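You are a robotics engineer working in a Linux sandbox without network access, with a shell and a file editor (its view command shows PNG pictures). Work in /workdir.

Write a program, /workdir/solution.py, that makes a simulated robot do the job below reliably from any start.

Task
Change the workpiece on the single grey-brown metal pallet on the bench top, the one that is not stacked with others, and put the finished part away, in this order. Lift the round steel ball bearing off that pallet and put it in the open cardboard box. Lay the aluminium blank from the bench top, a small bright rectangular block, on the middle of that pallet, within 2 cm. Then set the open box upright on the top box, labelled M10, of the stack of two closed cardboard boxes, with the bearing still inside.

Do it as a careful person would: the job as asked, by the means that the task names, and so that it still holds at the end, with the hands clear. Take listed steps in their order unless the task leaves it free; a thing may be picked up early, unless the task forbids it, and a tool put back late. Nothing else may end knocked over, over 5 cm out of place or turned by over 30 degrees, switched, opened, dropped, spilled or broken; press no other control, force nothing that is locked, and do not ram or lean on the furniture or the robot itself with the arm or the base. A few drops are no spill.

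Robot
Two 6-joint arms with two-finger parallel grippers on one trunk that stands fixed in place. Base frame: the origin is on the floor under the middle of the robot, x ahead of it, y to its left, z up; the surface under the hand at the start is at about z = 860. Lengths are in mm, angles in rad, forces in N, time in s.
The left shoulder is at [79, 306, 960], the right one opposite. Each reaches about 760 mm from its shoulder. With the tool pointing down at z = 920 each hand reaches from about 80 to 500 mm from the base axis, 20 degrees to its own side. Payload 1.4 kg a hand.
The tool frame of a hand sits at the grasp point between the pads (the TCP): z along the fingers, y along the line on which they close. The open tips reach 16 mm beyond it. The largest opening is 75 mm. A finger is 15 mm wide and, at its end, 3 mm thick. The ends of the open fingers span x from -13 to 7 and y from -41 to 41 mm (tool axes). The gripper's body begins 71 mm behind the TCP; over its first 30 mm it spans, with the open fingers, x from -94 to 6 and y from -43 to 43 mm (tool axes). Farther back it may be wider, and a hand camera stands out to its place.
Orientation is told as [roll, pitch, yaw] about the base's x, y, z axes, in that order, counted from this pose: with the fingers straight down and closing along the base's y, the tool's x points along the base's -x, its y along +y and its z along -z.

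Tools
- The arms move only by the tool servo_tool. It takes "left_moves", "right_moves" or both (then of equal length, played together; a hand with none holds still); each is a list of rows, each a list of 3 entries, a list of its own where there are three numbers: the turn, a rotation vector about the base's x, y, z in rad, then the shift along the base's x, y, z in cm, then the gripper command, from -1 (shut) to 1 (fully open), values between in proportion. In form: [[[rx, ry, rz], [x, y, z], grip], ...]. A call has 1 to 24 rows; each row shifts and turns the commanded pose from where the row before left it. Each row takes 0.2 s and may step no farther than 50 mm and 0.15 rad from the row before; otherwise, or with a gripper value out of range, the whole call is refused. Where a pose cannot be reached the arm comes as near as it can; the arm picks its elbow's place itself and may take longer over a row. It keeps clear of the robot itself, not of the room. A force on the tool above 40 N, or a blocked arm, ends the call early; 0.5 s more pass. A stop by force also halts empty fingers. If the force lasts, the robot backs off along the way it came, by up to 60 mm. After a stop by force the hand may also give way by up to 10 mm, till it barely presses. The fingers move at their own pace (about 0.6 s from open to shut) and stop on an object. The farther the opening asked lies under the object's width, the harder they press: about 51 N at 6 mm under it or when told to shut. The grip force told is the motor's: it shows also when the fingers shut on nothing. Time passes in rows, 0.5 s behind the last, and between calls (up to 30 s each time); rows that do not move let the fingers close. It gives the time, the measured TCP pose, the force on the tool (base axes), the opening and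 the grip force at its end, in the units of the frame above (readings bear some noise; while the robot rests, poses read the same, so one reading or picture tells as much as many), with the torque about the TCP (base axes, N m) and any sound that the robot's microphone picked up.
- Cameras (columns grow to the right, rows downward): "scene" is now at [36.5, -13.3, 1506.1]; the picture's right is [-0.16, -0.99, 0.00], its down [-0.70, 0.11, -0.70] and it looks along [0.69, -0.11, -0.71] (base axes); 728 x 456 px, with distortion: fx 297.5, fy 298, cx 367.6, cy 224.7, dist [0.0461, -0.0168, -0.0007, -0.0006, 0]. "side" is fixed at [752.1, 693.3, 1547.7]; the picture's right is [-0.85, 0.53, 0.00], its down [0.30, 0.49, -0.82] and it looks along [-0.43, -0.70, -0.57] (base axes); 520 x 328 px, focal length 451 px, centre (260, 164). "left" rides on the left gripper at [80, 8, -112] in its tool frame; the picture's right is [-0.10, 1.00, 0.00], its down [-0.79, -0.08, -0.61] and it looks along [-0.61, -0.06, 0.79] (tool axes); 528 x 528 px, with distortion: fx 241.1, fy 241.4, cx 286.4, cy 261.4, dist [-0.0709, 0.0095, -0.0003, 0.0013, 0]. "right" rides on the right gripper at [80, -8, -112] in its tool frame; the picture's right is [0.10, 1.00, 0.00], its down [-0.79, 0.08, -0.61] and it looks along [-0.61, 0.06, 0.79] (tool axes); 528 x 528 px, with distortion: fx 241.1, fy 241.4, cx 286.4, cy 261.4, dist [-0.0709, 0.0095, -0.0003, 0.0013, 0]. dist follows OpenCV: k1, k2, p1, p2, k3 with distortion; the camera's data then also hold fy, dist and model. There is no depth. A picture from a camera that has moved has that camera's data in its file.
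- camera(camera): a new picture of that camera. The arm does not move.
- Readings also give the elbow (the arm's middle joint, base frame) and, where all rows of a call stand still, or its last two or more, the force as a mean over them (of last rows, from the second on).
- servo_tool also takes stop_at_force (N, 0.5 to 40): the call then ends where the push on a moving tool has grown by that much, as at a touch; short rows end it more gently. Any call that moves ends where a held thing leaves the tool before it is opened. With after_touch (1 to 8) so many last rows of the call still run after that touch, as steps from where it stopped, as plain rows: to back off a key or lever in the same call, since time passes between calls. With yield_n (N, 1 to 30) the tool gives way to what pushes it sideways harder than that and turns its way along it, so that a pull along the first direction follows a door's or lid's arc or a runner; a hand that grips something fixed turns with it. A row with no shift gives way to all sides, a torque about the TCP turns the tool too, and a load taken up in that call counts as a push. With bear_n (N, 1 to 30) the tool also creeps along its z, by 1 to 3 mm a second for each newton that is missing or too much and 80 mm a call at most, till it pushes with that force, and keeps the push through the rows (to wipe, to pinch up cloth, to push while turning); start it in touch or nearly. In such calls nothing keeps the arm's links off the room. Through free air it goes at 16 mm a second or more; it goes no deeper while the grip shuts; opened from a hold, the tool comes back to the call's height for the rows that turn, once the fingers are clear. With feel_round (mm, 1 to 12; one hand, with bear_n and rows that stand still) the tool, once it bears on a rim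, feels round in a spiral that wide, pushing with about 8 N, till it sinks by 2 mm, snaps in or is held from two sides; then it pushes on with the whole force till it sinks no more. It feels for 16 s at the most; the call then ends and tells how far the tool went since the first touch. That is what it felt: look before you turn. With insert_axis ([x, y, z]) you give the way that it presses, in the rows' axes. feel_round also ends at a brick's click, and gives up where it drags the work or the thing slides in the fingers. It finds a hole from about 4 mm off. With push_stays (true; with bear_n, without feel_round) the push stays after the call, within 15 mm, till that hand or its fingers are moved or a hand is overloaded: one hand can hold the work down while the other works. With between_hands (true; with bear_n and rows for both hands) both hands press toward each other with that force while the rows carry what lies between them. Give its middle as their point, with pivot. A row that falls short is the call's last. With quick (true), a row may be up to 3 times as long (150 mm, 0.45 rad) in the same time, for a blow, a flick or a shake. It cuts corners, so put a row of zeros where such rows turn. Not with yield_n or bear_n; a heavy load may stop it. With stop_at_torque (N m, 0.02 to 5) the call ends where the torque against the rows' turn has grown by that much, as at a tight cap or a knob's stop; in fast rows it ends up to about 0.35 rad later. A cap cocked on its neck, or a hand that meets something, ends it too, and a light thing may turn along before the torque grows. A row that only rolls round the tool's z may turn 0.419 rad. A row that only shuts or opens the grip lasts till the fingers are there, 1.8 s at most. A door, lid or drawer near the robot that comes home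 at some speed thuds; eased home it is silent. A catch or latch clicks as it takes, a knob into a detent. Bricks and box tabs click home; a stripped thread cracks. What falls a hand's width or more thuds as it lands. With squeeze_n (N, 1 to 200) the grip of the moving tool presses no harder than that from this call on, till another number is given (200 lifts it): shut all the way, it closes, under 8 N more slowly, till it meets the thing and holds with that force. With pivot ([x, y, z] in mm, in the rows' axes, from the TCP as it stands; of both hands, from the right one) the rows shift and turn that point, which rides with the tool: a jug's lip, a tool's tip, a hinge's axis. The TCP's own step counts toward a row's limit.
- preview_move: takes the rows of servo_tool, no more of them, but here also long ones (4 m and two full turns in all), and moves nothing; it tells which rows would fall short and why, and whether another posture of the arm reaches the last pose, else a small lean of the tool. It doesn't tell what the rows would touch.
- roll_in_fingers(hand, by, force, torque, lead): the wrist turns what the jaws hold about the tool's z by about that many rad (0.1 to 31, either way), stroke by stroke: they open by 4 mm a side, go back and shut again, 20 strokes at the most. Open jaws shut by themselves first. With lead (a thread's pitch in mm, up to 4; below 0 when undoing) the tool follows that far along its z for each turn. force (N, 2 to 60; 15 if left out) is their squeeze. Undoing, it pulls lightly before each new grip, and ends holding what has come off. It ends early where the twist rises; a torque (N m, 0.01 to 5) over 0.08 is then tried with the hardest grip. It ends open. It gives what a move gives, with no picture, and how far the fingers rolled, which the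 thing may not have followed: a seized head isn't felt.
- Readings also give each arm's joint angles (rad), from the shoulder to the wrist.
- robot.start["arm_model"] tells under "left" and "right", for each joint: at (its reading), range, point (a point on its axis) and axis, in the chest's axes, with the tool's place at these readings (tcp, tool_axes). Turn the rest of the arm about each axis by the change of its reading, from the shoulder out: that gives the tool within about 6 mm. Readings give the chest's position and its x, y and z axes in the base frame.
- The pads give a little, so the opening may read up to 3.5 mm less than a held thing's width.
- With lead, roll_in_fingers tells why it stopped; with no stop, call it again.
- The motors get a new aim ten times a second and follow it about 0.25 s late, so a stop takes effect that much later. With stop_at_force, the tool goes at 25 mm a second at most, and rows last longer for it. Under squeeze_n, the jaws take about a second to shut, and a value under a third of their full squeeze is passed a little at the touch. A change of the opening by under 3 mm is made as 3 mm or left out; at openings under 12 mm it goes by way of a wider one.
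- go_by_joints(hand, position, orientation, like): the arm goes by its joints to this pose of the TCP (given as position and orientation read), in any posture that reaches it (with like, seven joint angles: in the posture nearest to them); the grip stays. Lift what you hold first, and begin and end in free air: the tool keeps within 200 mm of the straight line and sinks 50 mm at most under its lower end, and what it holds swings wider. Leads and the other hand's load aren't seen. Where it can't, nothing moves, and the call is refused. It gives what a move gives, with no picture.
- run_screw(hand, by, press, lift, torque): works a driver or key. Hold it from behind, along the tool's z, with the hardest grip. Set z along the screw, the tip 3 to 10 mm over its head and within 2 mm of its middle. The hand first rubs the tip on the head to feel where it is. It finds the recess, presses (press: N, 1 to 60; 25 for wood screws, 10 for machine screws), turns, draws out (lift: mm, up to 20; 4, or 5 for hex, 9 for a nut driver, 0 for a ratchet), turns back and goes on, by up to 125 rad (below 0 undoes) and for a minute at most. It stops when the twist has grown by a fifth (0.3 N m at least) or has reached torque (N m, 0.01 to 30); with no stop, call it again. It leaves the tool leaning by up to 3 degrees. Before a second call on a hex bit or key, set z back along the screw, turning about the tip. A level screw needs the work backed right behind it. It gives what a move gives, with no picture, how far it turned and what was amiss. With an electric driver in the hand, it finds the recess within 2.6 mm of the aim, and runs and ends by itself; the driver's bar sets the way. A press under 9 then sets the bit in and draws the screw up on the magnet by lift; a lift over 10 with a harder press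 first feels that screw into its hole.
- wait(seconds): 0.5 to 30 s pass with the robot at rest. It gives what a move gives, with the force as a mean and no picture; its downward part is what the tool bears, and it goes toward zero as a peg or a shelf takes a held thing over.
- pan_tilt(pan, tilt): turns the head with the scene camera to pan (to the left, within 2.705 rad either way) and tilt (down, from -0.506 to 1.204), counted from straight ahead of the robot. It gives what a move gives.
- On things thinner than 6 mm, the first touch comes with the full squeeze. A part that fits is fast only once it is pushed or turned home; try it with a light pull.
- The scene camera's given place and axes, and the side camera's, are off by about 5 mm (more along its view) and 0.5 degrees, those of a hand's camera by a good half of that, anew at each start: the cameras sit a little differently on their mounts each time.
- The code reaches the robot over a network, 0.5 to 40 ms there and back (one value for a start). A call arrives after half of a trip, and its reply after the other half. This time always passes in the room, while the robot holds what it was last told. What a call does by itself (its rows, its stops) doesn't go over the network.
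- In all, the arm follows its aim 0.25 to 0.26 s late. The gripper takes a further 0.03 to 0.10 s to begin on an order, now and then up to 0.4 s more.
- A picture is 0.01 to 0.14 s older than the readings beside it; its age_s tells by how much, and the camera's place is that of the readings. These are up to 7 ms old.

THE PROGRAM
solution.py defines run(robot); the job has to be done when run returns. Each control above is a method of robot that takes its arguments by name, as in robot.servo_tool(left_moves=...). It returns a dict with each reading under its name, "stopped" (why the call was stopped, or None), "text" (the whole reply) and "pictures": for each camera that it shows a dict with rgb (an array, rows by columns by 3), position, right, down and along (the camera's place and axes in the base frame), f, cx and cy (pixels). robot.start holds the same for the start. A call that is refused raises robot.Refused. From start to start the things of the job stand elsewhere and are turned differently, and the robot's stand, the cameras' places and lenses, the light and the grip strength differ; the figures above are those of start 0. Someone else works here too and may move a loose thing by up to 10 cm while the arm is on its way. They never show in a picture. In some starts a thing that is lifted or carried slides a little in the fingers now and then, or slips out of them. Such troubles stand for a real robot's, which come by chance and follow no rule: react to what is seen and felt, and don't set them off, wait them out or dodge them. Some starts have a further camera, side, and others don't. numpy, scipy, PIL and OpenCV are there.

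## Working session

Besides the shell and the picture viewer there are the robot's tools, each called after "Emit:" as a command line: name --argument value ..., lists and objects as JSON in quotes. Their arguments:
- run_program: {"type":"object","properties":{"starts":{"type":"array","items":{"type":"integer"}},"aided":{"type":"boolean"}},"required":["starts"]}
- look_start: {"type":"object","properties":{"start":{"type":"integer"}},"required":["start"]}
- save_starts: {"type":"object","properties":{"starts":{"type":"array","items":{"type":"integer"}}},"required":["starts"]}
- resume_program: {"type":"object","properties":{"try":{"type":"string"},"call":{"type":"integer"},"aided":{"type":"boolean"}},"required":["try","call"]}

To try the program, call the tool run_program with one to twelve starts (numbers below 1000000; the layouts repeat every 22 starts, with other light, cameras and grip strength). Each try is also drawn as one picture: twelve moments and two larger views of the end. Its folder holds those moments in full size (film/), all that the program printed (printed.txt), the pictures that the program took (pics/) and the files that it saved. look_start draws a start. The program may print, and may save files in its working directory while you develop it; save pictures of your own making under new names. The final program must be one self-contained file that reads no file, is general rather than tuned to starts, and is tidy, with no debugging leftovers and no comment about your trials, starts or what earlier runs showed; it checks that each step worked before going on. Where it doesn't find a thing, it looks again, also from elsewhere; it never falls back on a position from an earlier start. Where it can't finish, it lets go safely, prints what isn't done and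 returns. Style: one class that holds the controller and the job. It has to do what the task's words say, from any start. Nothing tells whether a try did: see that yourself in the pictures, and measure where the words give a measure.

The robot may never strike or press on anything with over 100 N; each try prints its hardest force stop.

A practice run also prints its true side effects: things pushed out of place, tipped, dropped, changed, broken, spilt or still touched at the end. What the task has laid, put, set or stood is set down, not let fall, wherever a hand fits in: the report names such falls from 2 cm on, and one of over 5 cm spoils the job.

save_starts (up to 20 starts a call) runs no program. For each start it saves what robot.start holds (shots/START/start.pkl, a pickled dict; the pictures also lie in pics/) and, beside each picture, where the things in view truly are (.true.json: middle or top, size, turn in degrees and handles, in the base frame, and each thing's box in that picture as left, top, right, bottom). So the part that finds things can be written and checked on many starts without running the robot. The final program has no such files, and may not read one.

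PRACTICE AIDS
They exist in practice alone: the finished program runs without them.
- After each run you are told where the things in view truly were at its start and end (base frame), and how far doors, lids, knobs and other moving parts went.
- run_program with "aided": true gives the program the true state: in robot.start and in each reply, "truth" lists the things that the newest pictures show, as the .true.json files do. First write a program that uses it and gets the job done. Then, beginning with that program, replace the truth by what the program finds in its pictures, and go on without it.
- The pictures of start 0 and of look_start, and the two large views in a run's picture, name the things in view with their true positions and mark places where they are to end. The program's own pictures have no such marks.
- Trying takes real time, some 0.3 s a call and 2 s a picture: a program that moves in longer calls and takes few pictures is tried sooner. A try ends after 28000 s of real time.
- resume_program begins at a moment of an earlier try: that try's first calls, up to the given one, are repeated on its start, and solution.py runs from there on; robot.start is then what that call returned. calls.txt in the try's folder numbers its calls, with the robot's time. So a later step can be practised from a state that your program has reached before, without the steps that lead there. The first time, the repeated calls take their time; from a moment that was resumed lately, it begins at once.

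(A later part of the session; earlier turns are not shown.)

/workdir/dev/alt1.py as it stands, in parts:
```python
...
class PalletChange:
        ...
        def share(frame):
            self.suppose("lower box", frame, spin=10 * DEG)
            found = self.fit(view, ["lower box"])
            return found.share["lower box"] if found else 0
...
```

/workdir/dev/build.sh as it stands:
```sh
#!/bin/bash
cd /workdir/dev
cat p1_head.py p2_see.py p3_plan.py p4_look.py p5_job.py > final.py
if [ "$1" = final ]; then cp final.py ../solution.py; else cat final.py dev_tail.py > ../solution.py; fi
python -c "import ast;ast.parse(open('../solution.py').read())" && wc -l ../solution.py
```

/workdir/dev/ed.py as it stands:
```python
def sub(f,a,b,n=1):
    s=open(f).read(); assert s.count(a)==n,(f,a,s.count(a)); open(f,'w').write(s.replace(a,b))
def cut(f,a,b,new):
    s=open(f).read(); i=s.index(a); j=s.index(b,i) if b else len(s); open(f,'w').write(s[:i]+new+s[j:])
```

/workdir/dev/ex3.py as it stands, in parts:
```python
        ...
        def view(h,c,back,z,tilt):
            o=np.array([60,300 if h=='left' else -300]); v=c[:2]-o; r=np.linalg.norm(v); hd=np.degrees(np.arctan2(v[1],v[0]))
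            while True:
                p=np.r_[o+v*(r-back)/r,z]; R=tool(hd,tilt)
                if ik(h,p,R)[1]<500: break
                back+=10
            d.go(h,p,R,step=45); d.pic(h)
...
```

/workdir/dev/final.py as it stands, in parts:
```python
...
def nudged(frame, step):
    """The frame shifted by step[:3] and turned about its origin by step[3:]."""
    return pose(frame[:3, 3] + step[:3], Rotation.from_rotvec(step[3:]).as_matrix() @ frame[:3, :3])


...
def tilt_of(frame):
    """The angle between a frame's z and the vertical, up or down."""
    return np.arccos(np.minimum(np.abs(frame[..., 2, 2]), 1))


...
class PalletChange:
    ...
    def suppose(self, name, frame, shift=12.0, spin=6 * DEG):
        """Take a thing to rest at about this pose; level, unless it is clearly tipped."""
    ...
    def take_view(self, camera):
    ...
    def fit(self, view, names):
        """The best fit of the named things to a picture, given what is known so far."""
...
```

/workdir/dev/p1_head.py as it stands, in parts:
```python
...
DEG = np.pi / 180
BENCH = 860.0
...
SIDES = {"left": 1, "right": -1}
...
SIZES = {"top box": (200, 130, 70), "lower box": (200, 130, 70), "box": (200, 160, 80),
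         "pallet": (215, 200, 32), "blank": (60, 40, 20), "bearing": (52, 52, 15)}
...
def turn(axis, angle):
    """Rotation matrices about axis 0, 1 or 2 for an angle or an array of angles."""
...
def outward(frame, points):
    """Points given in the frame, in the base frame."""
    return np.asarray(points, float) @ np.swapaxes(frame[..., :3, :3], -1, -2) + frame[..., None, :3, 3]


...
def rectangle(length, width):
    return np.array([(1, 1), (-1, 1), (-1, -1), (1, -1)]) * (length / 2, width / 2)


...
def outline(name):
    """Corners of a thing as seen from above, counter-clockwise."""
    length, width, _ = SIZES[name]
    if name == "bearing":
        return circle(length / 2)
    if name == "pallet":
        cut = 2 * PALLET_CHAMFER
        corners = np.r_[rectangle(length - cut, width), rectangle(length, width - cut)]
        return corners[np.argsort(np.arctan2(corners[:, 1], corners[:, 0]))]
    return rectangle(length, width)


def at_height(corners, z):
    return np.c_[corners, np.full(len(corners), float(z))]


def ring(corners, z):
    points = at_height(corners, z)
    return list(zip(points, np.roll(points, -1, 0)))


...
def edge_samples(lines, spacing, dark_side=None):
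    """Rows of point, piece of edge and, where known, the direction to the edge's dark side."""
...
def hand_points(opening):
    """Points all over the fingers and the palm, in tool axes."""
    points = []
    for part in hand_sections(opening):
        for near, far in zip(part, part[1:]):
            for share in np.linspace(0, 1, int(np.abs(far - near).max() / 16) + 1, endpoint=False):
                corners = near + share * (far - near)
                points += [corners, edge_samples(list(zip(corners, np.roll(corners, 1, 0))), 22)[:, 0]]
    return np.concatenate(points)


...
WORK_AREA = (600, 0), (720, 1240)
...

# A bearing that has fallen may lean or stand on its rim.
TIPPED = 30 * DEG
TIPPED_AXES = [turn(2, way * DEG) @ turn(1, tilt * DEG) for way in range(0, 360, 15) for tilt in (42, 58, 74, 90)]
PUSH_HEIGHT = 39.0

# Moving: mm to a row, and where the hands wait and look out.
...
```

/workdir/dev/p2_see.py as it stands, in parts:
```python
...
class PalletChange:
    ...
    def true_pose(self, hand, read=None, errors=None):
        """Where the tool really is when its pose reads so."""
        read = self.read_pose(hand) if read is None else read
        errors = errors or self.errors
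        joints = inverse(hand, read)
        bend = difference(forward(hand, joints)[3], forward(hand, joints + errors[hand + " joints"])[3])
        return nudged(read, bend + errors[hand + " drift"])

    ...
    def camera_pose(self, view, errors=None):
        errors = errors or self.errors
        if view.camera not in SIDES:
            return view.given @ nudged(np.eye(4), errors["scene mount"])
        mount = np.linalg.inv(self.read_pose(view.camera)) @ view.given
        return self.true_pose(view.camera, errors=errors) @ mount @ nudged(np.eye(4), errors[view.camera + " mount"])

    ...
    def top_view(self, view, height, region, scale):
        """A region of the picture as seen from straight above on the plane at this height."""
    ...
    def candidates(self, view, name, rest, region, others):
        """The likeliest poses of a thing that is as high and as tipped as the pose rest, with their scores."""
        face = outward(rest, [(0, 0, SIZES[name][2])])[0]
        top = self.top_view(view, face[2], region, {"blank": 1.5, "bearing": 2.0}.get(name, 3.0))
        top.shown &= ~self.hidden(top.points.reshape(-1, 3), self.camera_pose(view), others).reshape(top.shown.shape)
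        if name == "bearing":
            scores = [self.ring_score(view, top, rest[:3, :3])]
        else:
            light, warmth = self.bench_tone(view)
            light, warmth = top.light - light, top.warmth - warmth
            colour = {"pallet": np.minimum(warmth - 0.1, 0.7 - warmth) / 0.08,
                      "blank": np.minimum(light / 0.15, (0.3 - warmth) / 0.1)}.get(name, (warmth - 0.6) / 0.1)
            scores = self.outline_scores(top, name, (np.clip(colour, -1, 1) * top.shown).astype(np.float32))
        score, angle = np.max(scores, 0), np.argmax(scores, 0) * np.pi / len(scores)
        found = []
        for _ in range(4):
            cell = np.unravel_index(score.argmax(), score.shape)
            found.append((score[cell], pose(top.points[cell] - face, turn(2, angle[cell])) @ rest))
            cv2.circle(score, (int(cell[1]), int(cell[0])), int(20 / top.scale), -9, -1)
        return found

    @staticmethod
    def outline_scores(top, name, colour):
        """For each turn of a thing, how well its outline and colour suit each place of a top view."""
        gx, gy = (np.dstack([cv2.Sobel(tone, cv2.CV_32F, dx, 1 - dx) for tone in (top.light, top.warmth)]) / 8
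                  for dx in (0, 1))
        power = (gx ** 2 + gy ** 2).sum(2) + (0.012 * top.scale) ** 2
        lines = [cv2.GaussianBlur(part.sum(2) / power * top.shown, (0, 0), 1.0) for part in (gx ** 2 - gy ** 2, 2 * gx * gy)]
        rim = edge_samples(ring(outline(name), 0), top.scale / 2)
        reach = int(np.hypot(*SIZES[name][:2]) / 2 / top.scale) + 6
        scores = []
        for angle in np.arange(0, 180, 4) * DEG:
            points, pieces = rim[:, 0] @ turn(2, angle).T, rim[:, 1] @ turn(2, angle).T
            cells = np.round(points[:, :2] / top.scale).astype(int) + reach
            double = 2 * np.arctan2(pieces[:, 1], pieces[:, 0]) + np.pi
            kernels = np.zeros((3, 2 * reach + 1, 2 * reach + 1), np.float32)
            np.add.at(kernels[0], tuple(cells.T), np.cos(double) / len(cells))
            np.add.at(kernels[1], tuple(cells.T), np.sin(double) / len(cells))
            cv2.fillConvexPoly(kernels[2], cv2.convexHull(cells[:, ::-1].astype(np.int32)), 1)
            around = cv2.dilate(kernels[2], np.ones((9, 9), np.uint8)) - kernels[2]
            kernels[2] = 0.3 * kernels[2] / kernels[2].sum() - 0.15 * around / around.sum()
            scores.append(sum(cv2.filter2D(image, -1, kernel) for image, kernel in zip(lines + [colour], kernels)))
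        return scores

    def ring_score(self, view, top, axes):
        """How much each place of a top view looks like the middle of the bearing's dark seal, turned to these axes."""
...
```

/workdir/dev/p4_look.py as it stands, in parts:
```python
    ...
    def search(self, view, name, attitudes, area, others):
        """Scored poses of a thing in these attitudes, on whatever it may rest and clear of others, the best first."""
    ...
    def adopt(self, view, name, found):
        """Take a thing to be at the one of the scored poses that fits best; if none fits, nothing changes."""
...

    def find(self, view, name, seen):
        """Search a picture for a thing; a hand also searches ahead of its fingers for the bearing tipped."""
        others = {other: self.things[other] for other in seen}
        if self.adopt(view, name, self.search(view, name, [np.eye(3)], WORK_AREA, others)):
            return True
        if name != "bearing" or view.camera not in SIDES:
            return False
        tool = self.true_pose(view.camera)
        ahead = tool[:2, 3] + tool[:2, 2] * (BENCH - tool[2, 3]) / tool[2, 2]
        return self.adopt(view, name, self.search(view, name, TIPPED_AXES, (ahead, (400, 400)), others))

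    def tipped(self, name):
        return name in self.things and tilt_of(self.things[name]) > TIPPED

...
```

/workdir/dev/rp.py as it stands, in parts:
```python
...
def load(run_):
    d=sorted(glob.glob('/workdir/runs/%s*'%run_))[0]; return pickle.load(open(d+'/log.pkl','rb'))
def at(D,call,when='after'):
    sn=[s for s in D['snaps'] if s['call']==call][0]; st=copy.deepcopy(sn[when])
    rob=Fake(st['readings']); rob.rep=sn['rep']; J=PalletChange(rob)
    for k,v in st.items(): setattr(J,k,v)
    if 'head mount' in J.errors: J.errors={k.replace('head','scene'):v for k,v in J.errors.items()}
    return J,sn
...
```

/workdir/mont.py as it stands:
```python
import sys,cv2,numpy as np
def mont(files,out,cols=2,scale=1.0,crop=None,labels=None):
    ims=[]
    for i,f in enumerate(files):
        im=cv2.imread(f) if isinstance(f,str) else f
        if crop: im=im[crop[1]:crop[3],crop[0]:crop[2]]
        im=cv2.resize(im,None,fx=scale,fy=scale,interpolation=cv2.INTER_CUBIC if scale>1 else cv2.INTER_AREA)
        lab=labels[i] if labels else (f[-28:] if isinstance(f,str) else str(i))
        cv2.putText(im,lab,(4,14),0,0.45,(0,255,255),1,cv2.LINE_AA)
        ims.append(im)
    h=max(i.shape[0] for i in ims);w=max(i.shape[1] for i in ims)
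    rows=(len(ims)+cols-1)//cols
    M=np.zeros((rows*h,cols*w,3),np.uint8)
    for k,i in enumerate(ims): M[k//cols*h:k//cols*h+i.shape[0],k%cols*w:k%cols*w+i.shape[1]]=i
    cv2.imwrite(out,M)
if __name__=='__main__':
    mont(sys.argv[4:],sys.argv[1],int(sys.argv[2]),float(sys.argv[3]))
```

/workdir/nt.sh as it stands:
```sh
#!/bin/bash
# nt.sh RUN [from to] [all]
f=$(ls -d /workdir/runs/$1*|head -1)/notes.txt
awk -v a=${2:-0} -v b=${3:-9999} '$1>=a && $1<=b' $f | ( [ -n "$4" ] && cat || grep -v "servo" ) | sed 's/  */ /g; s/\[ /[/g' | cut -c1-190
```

```bash
cd /workdir/dev; cat > /tmp/e2.py <<'EOF'
import sys; sys.path.insert(0,'/workdir/dev')
from ed import *
sub('p1_head.py','''def ring(corners, z):
    points = at_height(corners, z)
    return list(zip(points, np.roll(points, -1, 0)))
''','''def upper_face(name, axes):
    """Corners of the face of a thing that looks up when it is turned to these axes."""
    size, axis = np.array(SIZES[name]), np.abs(axes[2]).argmax()
    if name != "blank":
        return at_height(outline(name), size[2])
    corners = np.insert(rectangle(*np.delete(size, axis)), axis, np.sign(axes[2, axis]) * size[axis] / 2, 1)
    return corners + (0, 0, size[2] / 2)


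def loop(points):
    return list(zip(points, np.roll(points, -1, 0)))


def ring(corners, z):
    return loop(at_height(corners, z))
''')
sub('p1_head.py','edge_samples(list(zip(corners, np.roll(corners, 1, 0))), 22)','edge_samples(loop(corners), 22)')
sub('p1_head.py','''# A bearing that has fallen may lean or stand on its rim.
TIPPED = 30 * DEG
TIPPED_AXES = [turn(2, way * DEG) @ turn(1, tilt * DEG) for way in range(0, 360, 15) for tilt in (42, 58, 74, 90)]
PUSH_HEIGHT = 39.0
''','''# A part that has fallen may lean or stand on edge.
TIPPED = 20 * DEG
TIPPED_AXES = {
    "bearing": [turn(2, way * DEG) @ turn(1, tilt * DEG) for way in range(0, 360, 15) for tilt in (42, 58, 74, 90)],
    "blank": [turn(axis, tilt * DEG) for axis in (0, 1) for tilt in (34, 52, 70, 90)]}
''')
cut('p2_see.py','''        face = outward(rest, [(0, 0, SIZES[name][2])])[0]''','''        top.shown &=''','''        corners = outward(rest, upper_face(name, rest[:3, :3]))
        face = corners.mean(0)
        top = self.top_view(view, face[2], region, {"blank": 1.5, "bearing": 2.0}.get(name, 3.0))
''')
sub('p2_see.py','''        if name == "bearing":
            scores = [self.ring_score(view, top, rest[:3, :3])]
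        else:
''','''        if name == "bearing":
            angles, scores = np.zeros(1), [self.ring_score(view, top, rest[:3, :3])]
        else:
''')
sub('p2_see.py','''            scores = self.outline_scores(top, name, (np.clip(colour, -1, 1) * top.shown).astype(np.float32))
        score, angle = np.max(scores, 0), np.argmax(scores, 0) * np.pi / len(scores)
''','''            colour = (np.clip(colour, -1, 1) * top.shown).astype(np.float32)
            angles = np.linspace(0, np.pi if np.ptp(corners[:, 2]) < 1 else 2 * np.pi, 45, endpoint=False)
            sight = top.points.mean((0, 1)) - self.camera_pose(view)[:3, 3]
            flatten = np.c_[np.eye(2), -sight[:2] / sight[2]]
            scores = self.outline_scores(top, corners - face, flatten @ turn(2, angles), colour)
        score, angle = np.max(scores, 0), angles[np.argmax(scores, 0)]
''')
sub('p2_see.py','''    def outline_scores(top, name, colour):
        """For each turn of a thing, how well its outline and colour suit each place of a top view."""''','''    def outline_scores(top, corners, mappings, colour):
        """For each mapping of a face into a top view, how well its outline and colour suit each place there."""''')
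sub('p2_see.py','''        rim = edge_samples(ring(outline(name), 0), top.scale / 2)
        reach = int(np.hypot(*SIZES[name][:2]) / 2 / top.scale) + 6
        scores = []
        for angle in np.arange(0, 180, 4) * DEG:
            points, pieces = rim[:, 0] @ turn(2, angle).T, rim[:, 1] @ turn(2, angle).T
            cells = np.round(points[:, :2] / top.scale).astype(int) + reach
''','''        rim = edge_samples(loop(corners), top.scale / 2)
        reach = int(np.abs(mappings @ corners.T).max() / top.scale) + 6
        scores = []
        for mapping in mappings:
            points, pieces = rim[:, 0] @ mapping.T, rim[:, 1] @ mapping.T
            cells = np.round(points / top.scale).astype(int) + reach
''')
cut('p4_look.py','    def find(self','    def tipped','''    def find(self, view, name, seen):
        """Search a picture for a thing; a hand also searches ahead of its fingers for the parts tipped."""
        others = {other: self.things[other] for other in seen}
        found = self.search(view, name, [np.eye(3)], WORK_AREA, others)
        if name in TIPPED_AXES and view.camera in SIDES:
            tool = self.true_pose(view.camera)
            ahead = tool[:2, 3] + tool[:2, 2] * (BENCH - tool[2, 3]) / tool[2, 2]
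            found += self.search(view, name, TIPPED_AXES[name], (ahead, (400, 400)), others)
        return self.adopt(view, name, found)

''')
EOF
python /tmp/e2.py && ./build.sh; cat t_tip.py; for r in 015_start45 015_start49 015_start56 015_start63; do echo $r; ../nt.sh $r | grep -A14 "own fault" | cut -c1-150; done
```

```text
1742 ../solution.py
from rp import *
from multiprocessing import Pool
def job(a):
    r,call=a; D=load(r); J,sn=at(D,call); v=J.take_view(sn['camera'])
    tr=[t for s in D['snaps'] if abs(s['call']-call)<8 for t in s['rep']['truth'] if t['name']=='ball bearing'][-1]
    J.things.pop('bearing',None); others=dict(J.things); out='%s %d %s truth %s tilt %s\n'%(r,call,sn['camera'],tr['centre'],tr.get('tilt'))
    gap=((J.things['pallet']+J.things['box'])[:2,3]/2,(440,440))
    for lab,att,area in (('flat',[np.eye(3)],WORK_AREA),('tip',TIPPED_AXES,gap)):
        t=time.time(); C=J.search(v,'bearing',att,area,others); t=time.time()-t; R=[]
        for sc,fr in C[:8]:
            J.suppose('bearing',fr); f=J.fit(v,['bearing'])
            if f:
                F=nudged(J.things['bearing'],f.steps[-6:]); R.append((sc+f.share['bearing'],sc,f.share['bearing'],f.length['bearing'],outward(F,[(0,0,7.5)])[0]-tr['centre'],tilt_of(F)/DEG,np.arctan2(F[1,2],F[0,2])/DEG))
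        J.things.pop('bearing',None)
        for x in sorted(R,key=lambda x:-x[0])[:2 if lab=='tip' else 1]: out+='    %s %.1fs worth %.2f (%.2f %.2f/%d) err %s tilt %.0f dir %.0f\n'%((lab,t)+x[:4]+(x[4].round(),)+x[5:])
    return out
if __name__=='__main__':
    jobs=[]
    for a in sys.argv[1:]:
        r,_,cs=a.partition(':'); jobs+=[(r,int(c)) for c in cs.split(',')] if cs else [(r,s['call']) for s in load(r)['snaps'][-3:]]
    with Pool(2) as p: print(''.join(p.map(job,jobs,1)))
015_start45
116 184.7 SETBACK own fault
116 184.7 RELEASE right
120 193.0 WORK
122 194.0 look scene ('top box', 'box', 'pallet', 'blank', 'bearing') MISS ['blank'] | bla 0.45/119 ; bla 0.47/122 ; bla 0.60/133 ; bla 0.54/120 | 2.9
124 198.2 look scene ('blank',) MISS ['blank'] | top 0.89/633 box 0.78/918 pal 0.87/287 bea 0.97/96 low 0.93/320 ; bla 0.68/133 ; bla 0.45/101 ; bla 0
126 202.5 look scene ('blank',) MISS ['blank'] | top 0.84/424 box 0.78/907 pal 0.87/380 bea 0.98/95 low 0.89/250 ; bla 0.44/162 | 2.9s
128 210.3 look right ('blank',) MISS ['blank'] | 7 fits ; fin 0.95/406 bla 0.38/151 | 4.9s
130 220.3 look right ('blank',) MISS ['blank'] | fin 0.86/407 top 0.86/429 box 0.86/1435 pal 0.83/308 bea 0.96/143 low 0.81/276 ; fin 0.86/407 bla 0.5
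132 228.4 look right ('blank',) MISS ['blank'] | fin 0.87/407 top 0.64/246 box 0.77/720 pal 0.75/605 low 0.54/66 ; fin 0.87/407 top 0.62/249 box 0.77/
135 237.2 look right ('blank',) MISS ['blank'] | fin 0.92/407 top 0.81/169 box 0.84/1538 pal 0.76/513 bea 0.95/175 low 0.82/142 ; fin 0.91/407 bla 0.4
137 245.6 look right ('blank',) MISS ['blank'] | fin 0.88/405 box 0.87/1678 pal 0.88/672 bea 0.90/212 ; fin 0.88/405 bla 0.61/105 ; fin 0.88/405 bla 0
140 258.6 look left ('blank',) MISS ['blank'] | fin 0.89/404 top 0.94/682 box 0.82/938 pal 0.87/216 bea 0.91/61 low 0.95/378 ; fin 0.90/404 bla 0.49/2
142 267.2 look left ('blank',) MISS ['blank'] | fin 0.87/404 top 0.85/200 box 0.87/1445 pal 0.94/279 bea 0.98/144 low 0.97/242 | 2.7s
144 274.9 look left ('blank',) MISS ['blank'] | fin 0.93/403 top 0.95/643 box 0.85/948 pal 0.86/215 bea 0.92/57 low 0.95/355 ; fin 0.93/402 bla 0.34/3
147 283.7 look left ('blank',) MISS ['blank'] | fin 0.87/403 bla 0.59/79 ; fin 0.87/403 bla 0.68/99 ; fin 0.87/403 bla 0.54/90 ; fin 0.87/403 bla 0.41
015_start49
 68 119.2 SETBACK own fault
 68 119.2 RELEASE right
 72 127.6 WORK
 74 128.7 look scene ('top box', 'box', 'pallet', 'blank', 'bearing') MISS ['blank'] | top 0.78/465 box 0.81/799 pal 0.88/305 bea 0.97/82 low 0.94/263
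 76 132.9 look scene ('blank',) MISS ['blank'] | top 0.88/581 box 0.81/847 pal 0.84/275 bea 0.97/87 low 0.94/313 ; bla 0.61/124 ; bla 0.47/97 | 2.7s
 78 137.1 look scene ('blank',) MISS ['blank'] | top 0.79/436 box 0.80/865 pal 0.86/419 bea 0.98/89 low 0.92/296 ; bla 0.53/157 | 2.8s
 81 145.7 look right ('blank',) | fin 0.95/431 top 0.85/363 box 0.80/839 pal 0.95/501 low 0.88/230 ; fin 0.95/431 bla 0.69/170 ; fin 0.95/431 bla 0.73
 82 154.5 PICK blank
 86 161.8 look right ('blank',) MISS ['blank'] | fin 0.83/426 bla 0.37/206 ; fin 0.83/426 bla 0.36/195 ; fin 0.83/426 bla 0.37/207 ; fin 0.83/426 bla 
 86 161.8 SETBACK the right hand doesn't see the blank
 87 171.3 WORK
 89 172.6 look scene ('top box', 'box', 'pallet', 'blank', 'bearing') MISS ['blank'] | top 0.81/465 box 0.80/799 pal 0.85/306 bea 0.97/82 low 0.89/262
 91 176.8 look scene ('blank',) MISS ['blank'] | top 0.90/582 box 0.82/846 pal 0.87/276 bea 0.98/87 low 0.95/313 bla 0.36/189 ; top 0.89/582 box 0.82/
 93 181.4 look scene ('blank',) MISS ['blank'] | top 0.79/436 box 0.81/863 pal 0.86/419 bea 0.98/89 low 0.92/296 bla 0.27/180 ; top 0.78/436 box 0.81/
 95 189.4 look right ('blank',) | fin 0.94/428 top 0.91/392 box 0.80/837 pal 0.95/497 bea 0.18/19 low 0.86/262 bla 0.63/189 ; fin 0.94/428 top 0.91/39
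015_start56
115 176.2 SETBACK own fault
115 176.2 RELEASE right
118 183.9 WORK
120 184.9 look scene ('top box', 'box', 'pallet', 'blank', 'bearing') MISS ['blank'] | top 0.78/491 box 0.78/821 pal 0.86/306 low 0.92/250 bea 0.97/85
122 189.0 look scene ('blank',) MISS ['blank'] | top 0.78/674 box 0.77/902 pal 0.86/294 low 0.93/327 bea 0.96/93 ; bla 0.45/100 ; bla 0.58/98 | 2.8s
124 193.3 look scene ('blank',) MISS ['blank'] | top 0.78/434 box 0.80/869 pal 0.82/394 low 0.89/230 bea 0.95/91 ; bla 0.44/165 ; bla 0.62/117 ; bla 0
126 201.2 look right ('blank',) MISS ['blank'] | fin 0.87/412 top 0.84/369 box 0.79/892 pal 0.91/553 low 0.84/247 bea 0.70/37 ; fin 0.89/412 bla 0.78/
128 209.8 look right ('blank',) MISS ['blank'] | fin 0.91/411 top 0.90/484 box 0.85/1462 pal 0.97/250 low 0.86/287 bea 0.95/146 ; fin 0.91/411 bla 0.7
130 217.8 look right ('blank',) MISS ['blank'] | fin 0.93/410 top 0.91/97 box 0.84/861 pal 0.99/526 low 0.95/69 ; fin 0.93/410 bla 0.60/244 | 3.2s
133 226.7 look right ('blank',) MISS ['blank'] | fin 0.94/411 top 0.78/125 box 0.81/1572 pal 0.91/490 low 0.90/105 bea 0.89/17 ; fin 0.94/411 bla 0.66
135 235.0 look right ('blank',) MISS ['blank'] | fin 0.86/412 box 0.86/1643 pal 0.92/678 bea 0.94/234 ; fin 0.86/412 bla 0.69/116 ; fin 0.86/412 bla 0
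138 247.8 look left ('blank',) MISS ['blank'] | fin 0.94/404 top 0.97/645 box 0.81/966 pal 0.84/299 low 0.99/298 bea 0.94/90 ; fin 0.94/404 bla 0.52/2
140 256.3 look left ('blank',) MISS ['blank'] | fin 0.94/404 box 0.89/1974 pal 0.94/512 bea 0.95/205 ; fin 0.94/404 bla 0.71/101 | 2.9s
143 264.9 look left ('blank',) MISS ['blank'] | fin 0.93/403 top 0.96/627 box 0.81/977 pal 0.87/299 low 0.99/286 bea 0.96/100 ; fin 0.93/403 bla 0.49/
146 273.8 look left ('blank',) MISS ['blank'] | fin 0.94/403 bla 0.65/247 ; fin 0.94/403 bla 0.76/88 ; fin 0.94/403 bla 0.60/90 ; fin 0.94/403 bla 0.6
015_start63
 96 156.6 SETBACK own fault
 96 156.6 RELEASE right
100 165.1 WORK
102 166.1 look scene ('top box', 'box', 'pallet', 'blank', 'bearing') | top 0.79/444 box 0.79/766 pal 0.86/288 bea 0.97/79 low 0.87/249 ; bla 0.70/119
102 166.1 PICK blank
105 175.3 look right ('blank',) MISS ['blank'] | fin 0.88/412 box 0.91/584 pal 0.77/414 bla 0.53/377 ; fin 0.88/412 box 0.93/578 pal 0.75/413 ; fin 0.
105 175.3 SETBACK the right hand doesn't see the blank
106 183.9 WORK
108 184.9 look scene ('top box', 'box', 'pallet', 'blank', 'bearing') | top 0.79/444 box 0.79/767 pal 0.84/288 bea 0.97/79 low 0.85/249 bla 0.70/120 |
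108 184.9 GAUGE right
110 190.2 look right () | fin 0.92/414 top 0.78/421 box 0.79/981 pal 0.91/518 bea 0.81/50 low 0.75/255 bla 0.39/208 ; fin 0.92/414 top 0.78/421 box 0.
111 198.4 PICK blank
114 204.5 look right ('blank',) MISS ['blank'] | fin 0.90/414 box 0.89/545 pal 0.86/409 bla 0.53/385 ; fin 0.90/414 box 0.90/541 pal 0.86/409 ; fin 0.
114 204.5 SETBACK the right hand doesn't see the blank
115 213.4 WORK
```

```bash
cd /workdir/dev; cat > t_tipb.py <<'EOF'
from rp import *
from multiprocessing import Pool
NM={'blank':'aluminium blank','bearing':'ball bearing'}
def job(a):
    r,call,name=a; D=load(r); J,sn=at(D,call); v=J.take_view(sn['camera'])
    trs=[(abs(s['call']-call),t) for s in D['snaps'] for t in s['rep']['truth'] if t['name']==NM[name] and s['call']>=call]
    tr=min(trs,key=lambda x:x[0])[1] if trs else {'centre':[0,0,0]}
    inview=any(t['name']==NM[name] for t in sn['rep']['truth'])
    J.things.pop(name,None); others=dict(J.things); out='%s %d %s %s tilt %s:'%(r[4:],call,sn['camera'][0],'IN' if inview else 'out',tr.get('tilt'))
    tool=J.true_pose(v.camera); ahead=tool[:2,3]+tool[:2,2]*(BENCH-tool[2,3])/tool[2,2]
    out+=' off %d'%np.abs(ahead-tr['centre'][:2]).max()
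    for lab,att,area in (('flat',[np.eye(3)],WORK_AREA),('tip',TIPPED_AXES[name],(ahead,(400,400)))):
        t=time.time(); C=J.search(v,name,att,area,others); t=time.time()-t; R=[]
        for sc,fr in C:
            if sc<0.45: continue
            J.suppose(name,fr); f=J.fit(v,[name])
            if f:
                F=nudged(J.things[name],f.steps[-6:]); R.append((sc+f.share[name],sc,f.share[name],f.length[name],np.linalg.norm(outward(F,[(0,0,SIZES[name][2]/2)])[0]-tr['centre']),tilt_of(F)/DEG))
        J.things.pop(name,None); R.sort(key=lambda x:-x[0])
        show=R[:1]+[x for x in R[1:] if (x[4]<12)!=(R[0][4]<12)][:1]
        for x in show: out+=' | %s %.2f (%.2f %.2f/%d) e%.0f t%.0f'%((lab,)+x)
    return out+' %.0fs\n'%t
if __name__=='__main__':
    jobs=[]
    for a in sys.argv[2:]:
        r,lo,hi=a.split(':'); jobs+=[(r,s['call'],sys.argv[1]) for s in load(r)['snaps'] if int(lo)<=s['call']<=int(hi) and s['camera']!='scene']
    with Pool(2) as p: print(''.join(p.map(job,jobs,1)))
EOF
OMP_NUM_THREADS=1 timeout 570 python t_tipb.py blank 015_start45:128:150 015_start49:81:100 015_start56:126:148 015_start63:105:114 014_start29:186:208
```

```text
start45 128 r IN tilt 90: off 31 | flat 1.31 (0.84 0.47/153) e338 t0 | tip 1.99 (1.20 0.79/189) e5 t90 | tip 1.73 (0.97 0.76/150) e33 t59 10s
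start45 130 r IN tilt 90: off 173 | flat 1.23 (0.70 0.53/259) e367 t0 | tip 2.18 (1.20 0.98/268) e5 t90 | tip 1.78 (0.91 0.87/35) e196 t54 10s
start45 132 r IN tilt 90: off 63 | flat 1.19 (0.53 0.66/271) e121 t0 | tip 1.66 (0.96 0.70/203) e164 t37 10s
start45 135 r IN tilt 90: off 71 | flat 1.09 (0.53 0.56/169) e441 t0 | tip 1.94 (0.95 0.99/2) e252 t54 10s
start45 137 r IN tilt 90: off 79 | flat 1.39 (0.78 0.61/105) e244 t0 | tip 2.06 (1.07 0.99/49) e335 t54 10s
start45 140 l IN tilt 90: off 266 | flat 1.21 (0.57 0.64/212) e182 t0 | tip 2.10 (1.18 0.93/143) e5 t88 | tip 1.44 (0.76 0.68/254) e360 t66 10s
start45 142 l IN tilt 90: off 123 | flat 1.12 (0.50 0.63/187) e245 t0 | flat 1.11 (0.50 0.61/172) e10 t0 | tip 2.16 (1.21 0.95/193) e6 t88 | tip 1.98 (1.12 0.87/95) e61 t83 10s
start45 144 l IN tilt 90: off 259 | flat 1.16 (0.53 0.63/86) e437 t0 | tip 2.11 (1.16 0.95/145) e5 t88 | tip 1.46 (0.78 0.68/242) e359 t63 11s
start45 147 l IN tilt 90: off 46 | flat 1.45 (0.76 0.69/99) e244 t0 | tip 2.12 (1.18 0.94/229) e5 t88 | tip 1.69 (1.05 0.64/94) e213 t33 10s
start45 149 l IN tilt 90: off 46 | flat 1.53 (0.86 0.67/91) e355 t0 | tip 1.74 (1.02 0.72/97) e245 t53 10s
start49 81 r IN tilt 90: off 43 | flat 1.58 (0.89 0.69/170) e329 t0 | tip 1.93 (1.09 0.84/216) e5 t90 | tip 1.59 (0.87 0.71/213) e19 t86 10s
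start49 86 r IN tilt 90: off 286 | flat 1.29 (0.92 0.37/206) e425 t0 | tip 1.88 (1.16 0.72/196) e486 t61 10s
start49 95 r IN tilt 90: off 43 | flat 1.39 (0.75 0.64/189) e332 t0 | tip 1.87 (1.09 0.77/214) e5 t90 | tip 1.51 (0.87 0.64/210) e19 t86 10s
start49 99 r IN tilt 90: off 41 | flat 1.47 (0.76 0.71/169) e329 t0 | tip 1.91 (1.10 0.81/218) e5 t90 | tip 1.57 (0.87 0.69/214) e18 t86 11s
start56 126 r IN tilt 90: off 88 | flat 1.58 (0.80 0.78/116) e501 t0 | tip 1.99 (1.16 0.84/210) e6 t90 | tip 1.66 (0.94 0.72/115) e308 t54 11s
start56 128 r IN tilt 90: off 148 | flat 1.46 (0.69 0.77/202) e476 t0 | tip 2.07 (1.13 0.94/223) e4 t88 | tip 1.74 (0.86 0.88/32) e239 t54 11s
start56 130 r IN tilt 90: off 86 | flat 1.29 (0.69 0.60/244) e137 t0 | tip 1.65 (0.72 0.93/325) e6 t89 | tip 1.59 (1.10 0.49/255) e109 t61 11s
start56 133 r IN tilt 90: off 103 | flat 1.47 (0.82 0.66/181) e505 t0 | tip 1.93 (1.01 0.92/489) e5 t90 | tip 1.77 (1.04 0.72/319) e310 t61 11s
start56 135 r IN tilt 90: off 93 | flat 1.50 (0.81 0.69/116) e496 t0 | tip 1.78 (1.14 0.64/256) e237 t29 10s
start56 138 l IN tilt 90: off 183 | flat 1.22 (0.69 0.52/201) e216 t0 | tip 1.75 (1.01 0.74/169) e6 t90 | tip 1.50 (0.75 0.75/145) e399 t45 11s
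start56 140 l IN tilt 90: off 179 | flat 1.30 (0.59 0.71/101) e500 t0 | tip 1.96 (1.04 0.92/306) e5 t90 | tip 1.74 (0.98 0.77/18) e262 t54 11s
start56 143 l IN tilt 90: off 175 | flat 1.21 (0.73 0.48/225) e216 t0 | tip 1.95 (1.13 0.82/169) e5 t90 | tip 1.61 (0.79 0.82/15) e257 t55 11s
start56 146 l IN tilt 90: off 83 | flat 1.54 (0.77 0.77/87) e499 t0 | tip 1.79 (1.10 0.69/95) e284 t53 11s
start56 148 l IN tilt 90: off 111 | flat 1.45 (0.70 0.74/170) e541 t0 | tip 2.04 (1.07 0.97/647) e5 t89 | tip 1.94 (1.17 0.76/117) e281 t76 10s
start63 105 r IN tilt 32: off 69 | flat 1.31 (0.66 0.64/166) e375 t0 | tip 1.36 (0.86 0.50/207) e248 t71 10s
start63 110 r IN tilt 32: off 49 | flat 1.34 (0.56 0.78/144) e322 t0 | tip 1.38 (0.89 0.49/207) e294 t47 11s
start63 114 r IN tilt 32: off 65 | flat 1.22 (0.65 0.57/151) e412 t0 | tip 1.46 (0.85 0.61/342) e146 t71 10s
start29 186 r IN tilt 0: off 62 | flat 1.18 (0.71 0.48/172) e942 t0 | tip 1.47 (0.80 0.68/232) e940 t90 10s
start29 188 r IN tilt 0: off 288 | flat 1.12 (0.72 0.40/299) e958 t0 | tip 1.18 (0.75 0.42/151) e986 t48 11s
start29 190 r IN tilt 0: off 149 | flat 1.14 (0.56 0.58/298) e892 t0 | tip 1.67 (0.81 0.86/175) e899 t42 11s
start29 193 r IN tilt 0: off 123 | flat 1.23 (0.65 0.58/164) e880 t0 | tip 1.67 (0.92 0.76/343) e890 t57 10s
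start29 195 r IN tilt 0: off 106 | flat 1.41 (0.75 0.65/120) e913 t0 | tip 2.01 (1.05 0.97/40) e896 t57 10s
start29 198 l IN tilt 0: off 317 | flat 1.11 (0.61 0.49/208) e896 t0 | tip 1.49 (0.85 0.64/174) e920 t66 10s
start29 200 l IN tilt 0: off 226 | flat 0.99 (0.50 0.49/112) e938 t0 | tip 1.95 (1.05 0.90/28) e896 t55 10s
start29 202 l IN tilt 0: off 307 | flat 1.07 (0.59 0.48/209) e895 t0 | tip 1.71 (0.93 0.78/15) e892 t54 10s
start29 205 l IN tilt 0: off 116 | flat 1.46 (0.77 0.69/110) e882 t0 | tip 2.04 (1.13 0.91/35) e891 t54 10s
start29 207 l IN tilt 0: off 111 | flat 1.44 (0.81 0.63/199) e898 t0 | tip 1.82 (1.06 0.76/82) e886 t50 10s
```

```bash
cd /workdir; python dev/rp.py 3 1.0 015_start63:105,110,114 015_start45:132,135,137
```

```text
(no output)
```

View /workdir/v/a.png

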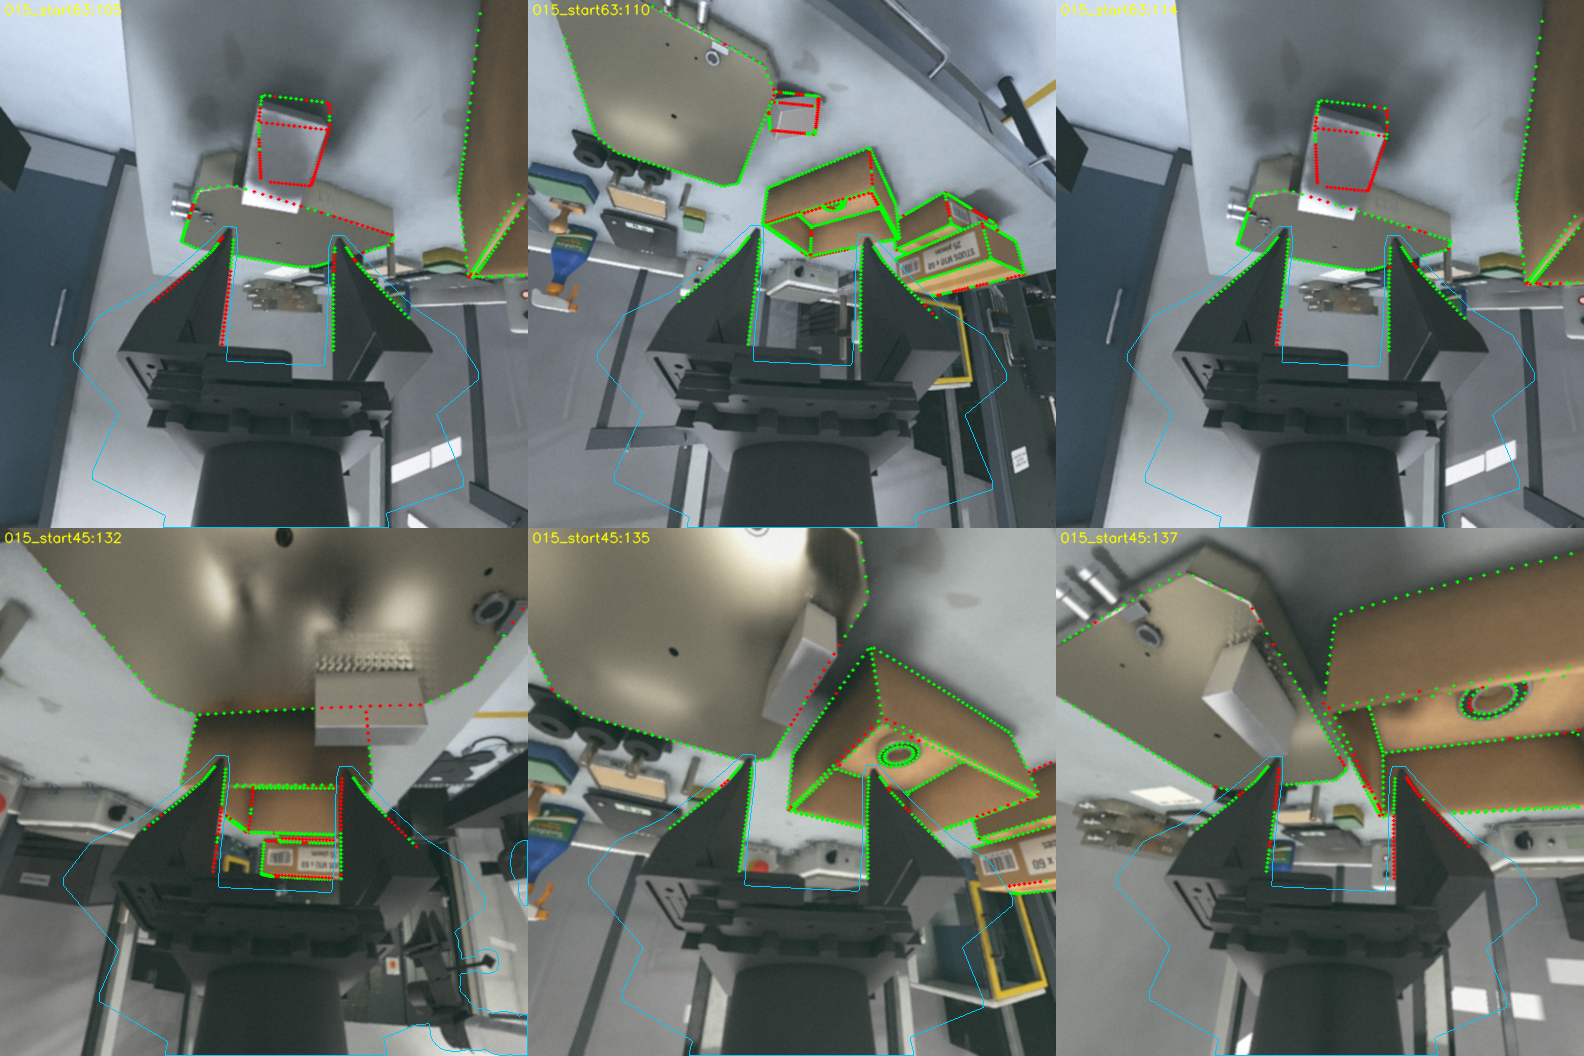

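```bash
cd /workdir/dev; cat > /tmp/e3.py <<'EOF'
import sys; sys.path.insert(0,'/workdir/dev')
from ed import *
sub('p2_see.py','''            colour = (np.clip(colour, -1, 1) * top.shown).astype(np.float32)
''','''            colour = (np.clip(colour, -1, 1) * top.shown * (tilt_of(rest) < TIPPED)).astype(np.float32)
''')
sub('t_tipb.py',"TIPPED_AXES[name],(ahead,(400,400))","TIPPED_AXES[name],(tr['centre'][:2]+np.array([25,-30]),(260,260))")
sub('t_tipb.py',"(('flat',[np.eye(3)],WORK_AREA),('tip'","(('tip'")
sub('t_tipb.py',"(260,260)))):","(260,260))),):")
sub('t_tipb.py',"sc<0.45","sc<0.3")
sub('t_tipb.py',"    inview=","    if tr['centre'][2]<800: tr={'centre':[*J.things['pallet'][:2,3]+(-50,120),0]}\n    inview=")
EOF
python /tmp/e3.py && ./build.sh; OMP_NUM_THREADS=1 timeout 570 python t_tipb.py blank 015_start45:128:150 015_start49:81:100 015_start56:126:148 015_start63:105:114 014_start29:186:208
```

```text
1742 ../solution.py
start45 128 r IN tilt 90: off 31 | tip 1.64 (0.84 0.80/183) e5 t90 | tip 1.40 (0.89 0.51/209) e90 t44 7s
start45 130 r IN tilt 90: off 173 | tip 1.81 (0.83 0.98/268) e5 t90 | tip 1.48 (0.65 0.82/218) e12 t88 7s
start45 132 r IN tilt 90: off 63 | tip 1.70 (0.77 0.93/109) e168 t68 | tip 1.63 (0.71 0.91/547) e7 t86 7s
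start45 135 r IN tilt 90: off 71 | tip 1.58 (0.66 0.92/481) e6 t90 | tip 1.45 (0.77 0.68/205) e82 t34 7s
start45 137 r IN tilt 90: off 79 | tip 1.57 (0.91 0.66/245) e132 t53 6s
start45 140 l IN tilt 90: off 266 | tip 1.75 (0.82 0.93/143) e5 t88 | tip 1.53 (0.95 0.58/113) e92 t54 6s
start45 142 l IN tilt 90: off 123 | tip 1.81 (0.86 0.95/193) e6 t88 | tip 1.72 (0.95 0.77/90) e71 t49 6s
start45 144 l IN tilt 90: off 259 | tip 1.75 (0.81 0.95/145) e5 t88 | tip 1.60 (0.87 0.73/110) e147 t35 7s
start45 147 l IN tilt 90: off 46 | tip 1.82 (0.92 0.90/93) e89 t51 | tip 1.78 (0.85 0.94/229) e5 t88 6s
start45 149 l IN tilt 90: off 46 | tip 1.84 (0.85 0.99/43) e155 t70 7s
start49 81 r IN tilt 90: off 43 | tip 1.64 (0.80 0.84/216) e5 t90 | tip 1.41 (0.88 0.53/274) e182 t54 7s
start49 86 r IN tilt 90: off 286 7s
start49 95 r IN tilt 90: off 43 | tip 1.58 (0.80 0.77/214) e5 t90 | tip 1.37 (0.84 0.53/269) e183 t53 7s
start49 99 r IN tilt 90: off 41 | tip 1.60 (0.79 0.81/218) e5 t90 | tip 1.35 (0.87 0.48/281) e191 t53 7s
start56 126 r IN tilt 90: off 88 | tip 1.64 (0.80 0.84/210) e6 t90 | tip 1.54 (0.82 0.72/96) e180 t33 7s
start56 128 r IN tilt 90: off 148 | tip 1.73 (0.78 0.94/224) e4 t88 | tip 1.56 (0.74 0.82/172) e19 t49 7s
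start56 130 r IN tilt 90: off 86 | tip 1.80 (0.80 1.00/81) e101 t66 | tip 1.55 (0.63 0.93/325) e6 t89 7s
start56 133 r IN tilt 90: off 103 | tip 1.65 (0.73 0.92/489) e5 t90 | tip 1.62 (0.85 0.77/228) e175 t32 7s
start56 135 r IN tilt 90: off 93 | tip 1.71 (0.72 0.99/505) e5 t90 | tip 1.52 (0.96 0.56/381) e209 t29 7s
start56 138 l IN tilt 90: off 183 | tip 1.54 (0.80 0.74/169) e6 t90 | tip 1.43 (0.82 0.61/195) e152 t66 7s
start56 140 l IN tilt 90: off 179 | tip 1.70 (0.77 0.93/306) e5 t90 | tip 1.60 (0.85 0.74/185) e44 t50 7s
start56 143 l IN tilt 90: off 175 | tip 1.61 (0.79 0.82/169) e5 t90 | tip 1.46 (0.87 0.59/103) e153 t33 7s
start56 146 l IN tilt 90: off 83 | tip 1.54 (0.89 0.65/254) e135 t55 7s
start56 148 l IN tilt 90: off 111 | tip 1.60 (0.92 0.68/192) e244 t45 8s
start63 105 r IN tilt 32: off 69 | tip 1.80 (0.96 0.84/347) e110 t77 7s
start63 110 r IN tilt 32: off 49 | tip 1.60 (0.68 0.92/260) e7 t31 | tip 1.32 (0.95 0.37/278) e178 t54 7s
start63 114 r IN tilt 32: off 65 | tip 1.75 (0.95 0.80/367) e110 t76 7s
start29 186 r IN tilt None: off 35 | tip 1.33 (0.88 0.45/186) e883 t52 7s
start29 188 r IN tilt None: off 203 | tip 1.32 (0.49 0.83/154) e935 t72 7s
start29 190 r IN tilt None: off 67 | tip 1.79 (0.79 1.00/73) e906 t69 7s
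start29 193 r IN tilt None: off 82 | tip 1.30 (0.61 0.69/238) e905 t88 7s
start29 195 r IN tilt None: off 74 | tip 1.50 (0.85 0.65/343) e908 t32 7s
start29 198 l IN tilt None: off 232 | tip 1.54 (0.88 0.66/111) e928 t36 7s
start29 200 l IN tilt None: off 140 | tip 1.88 (0.89 0.98/21) e898 t55 7s
start29 202 l IN tilt None: off 222 | tip 1.63 (0.90 0.73/148) e904 t54 7s
start29 205 l IN tilt None: off 60 | tip 1.41 (0.93 0.48/301) e928 t66 7s
start29 207 l IN tilt None: off 91 | tip 1.64 (0.95 0.69/199) e942 t55 8s
```

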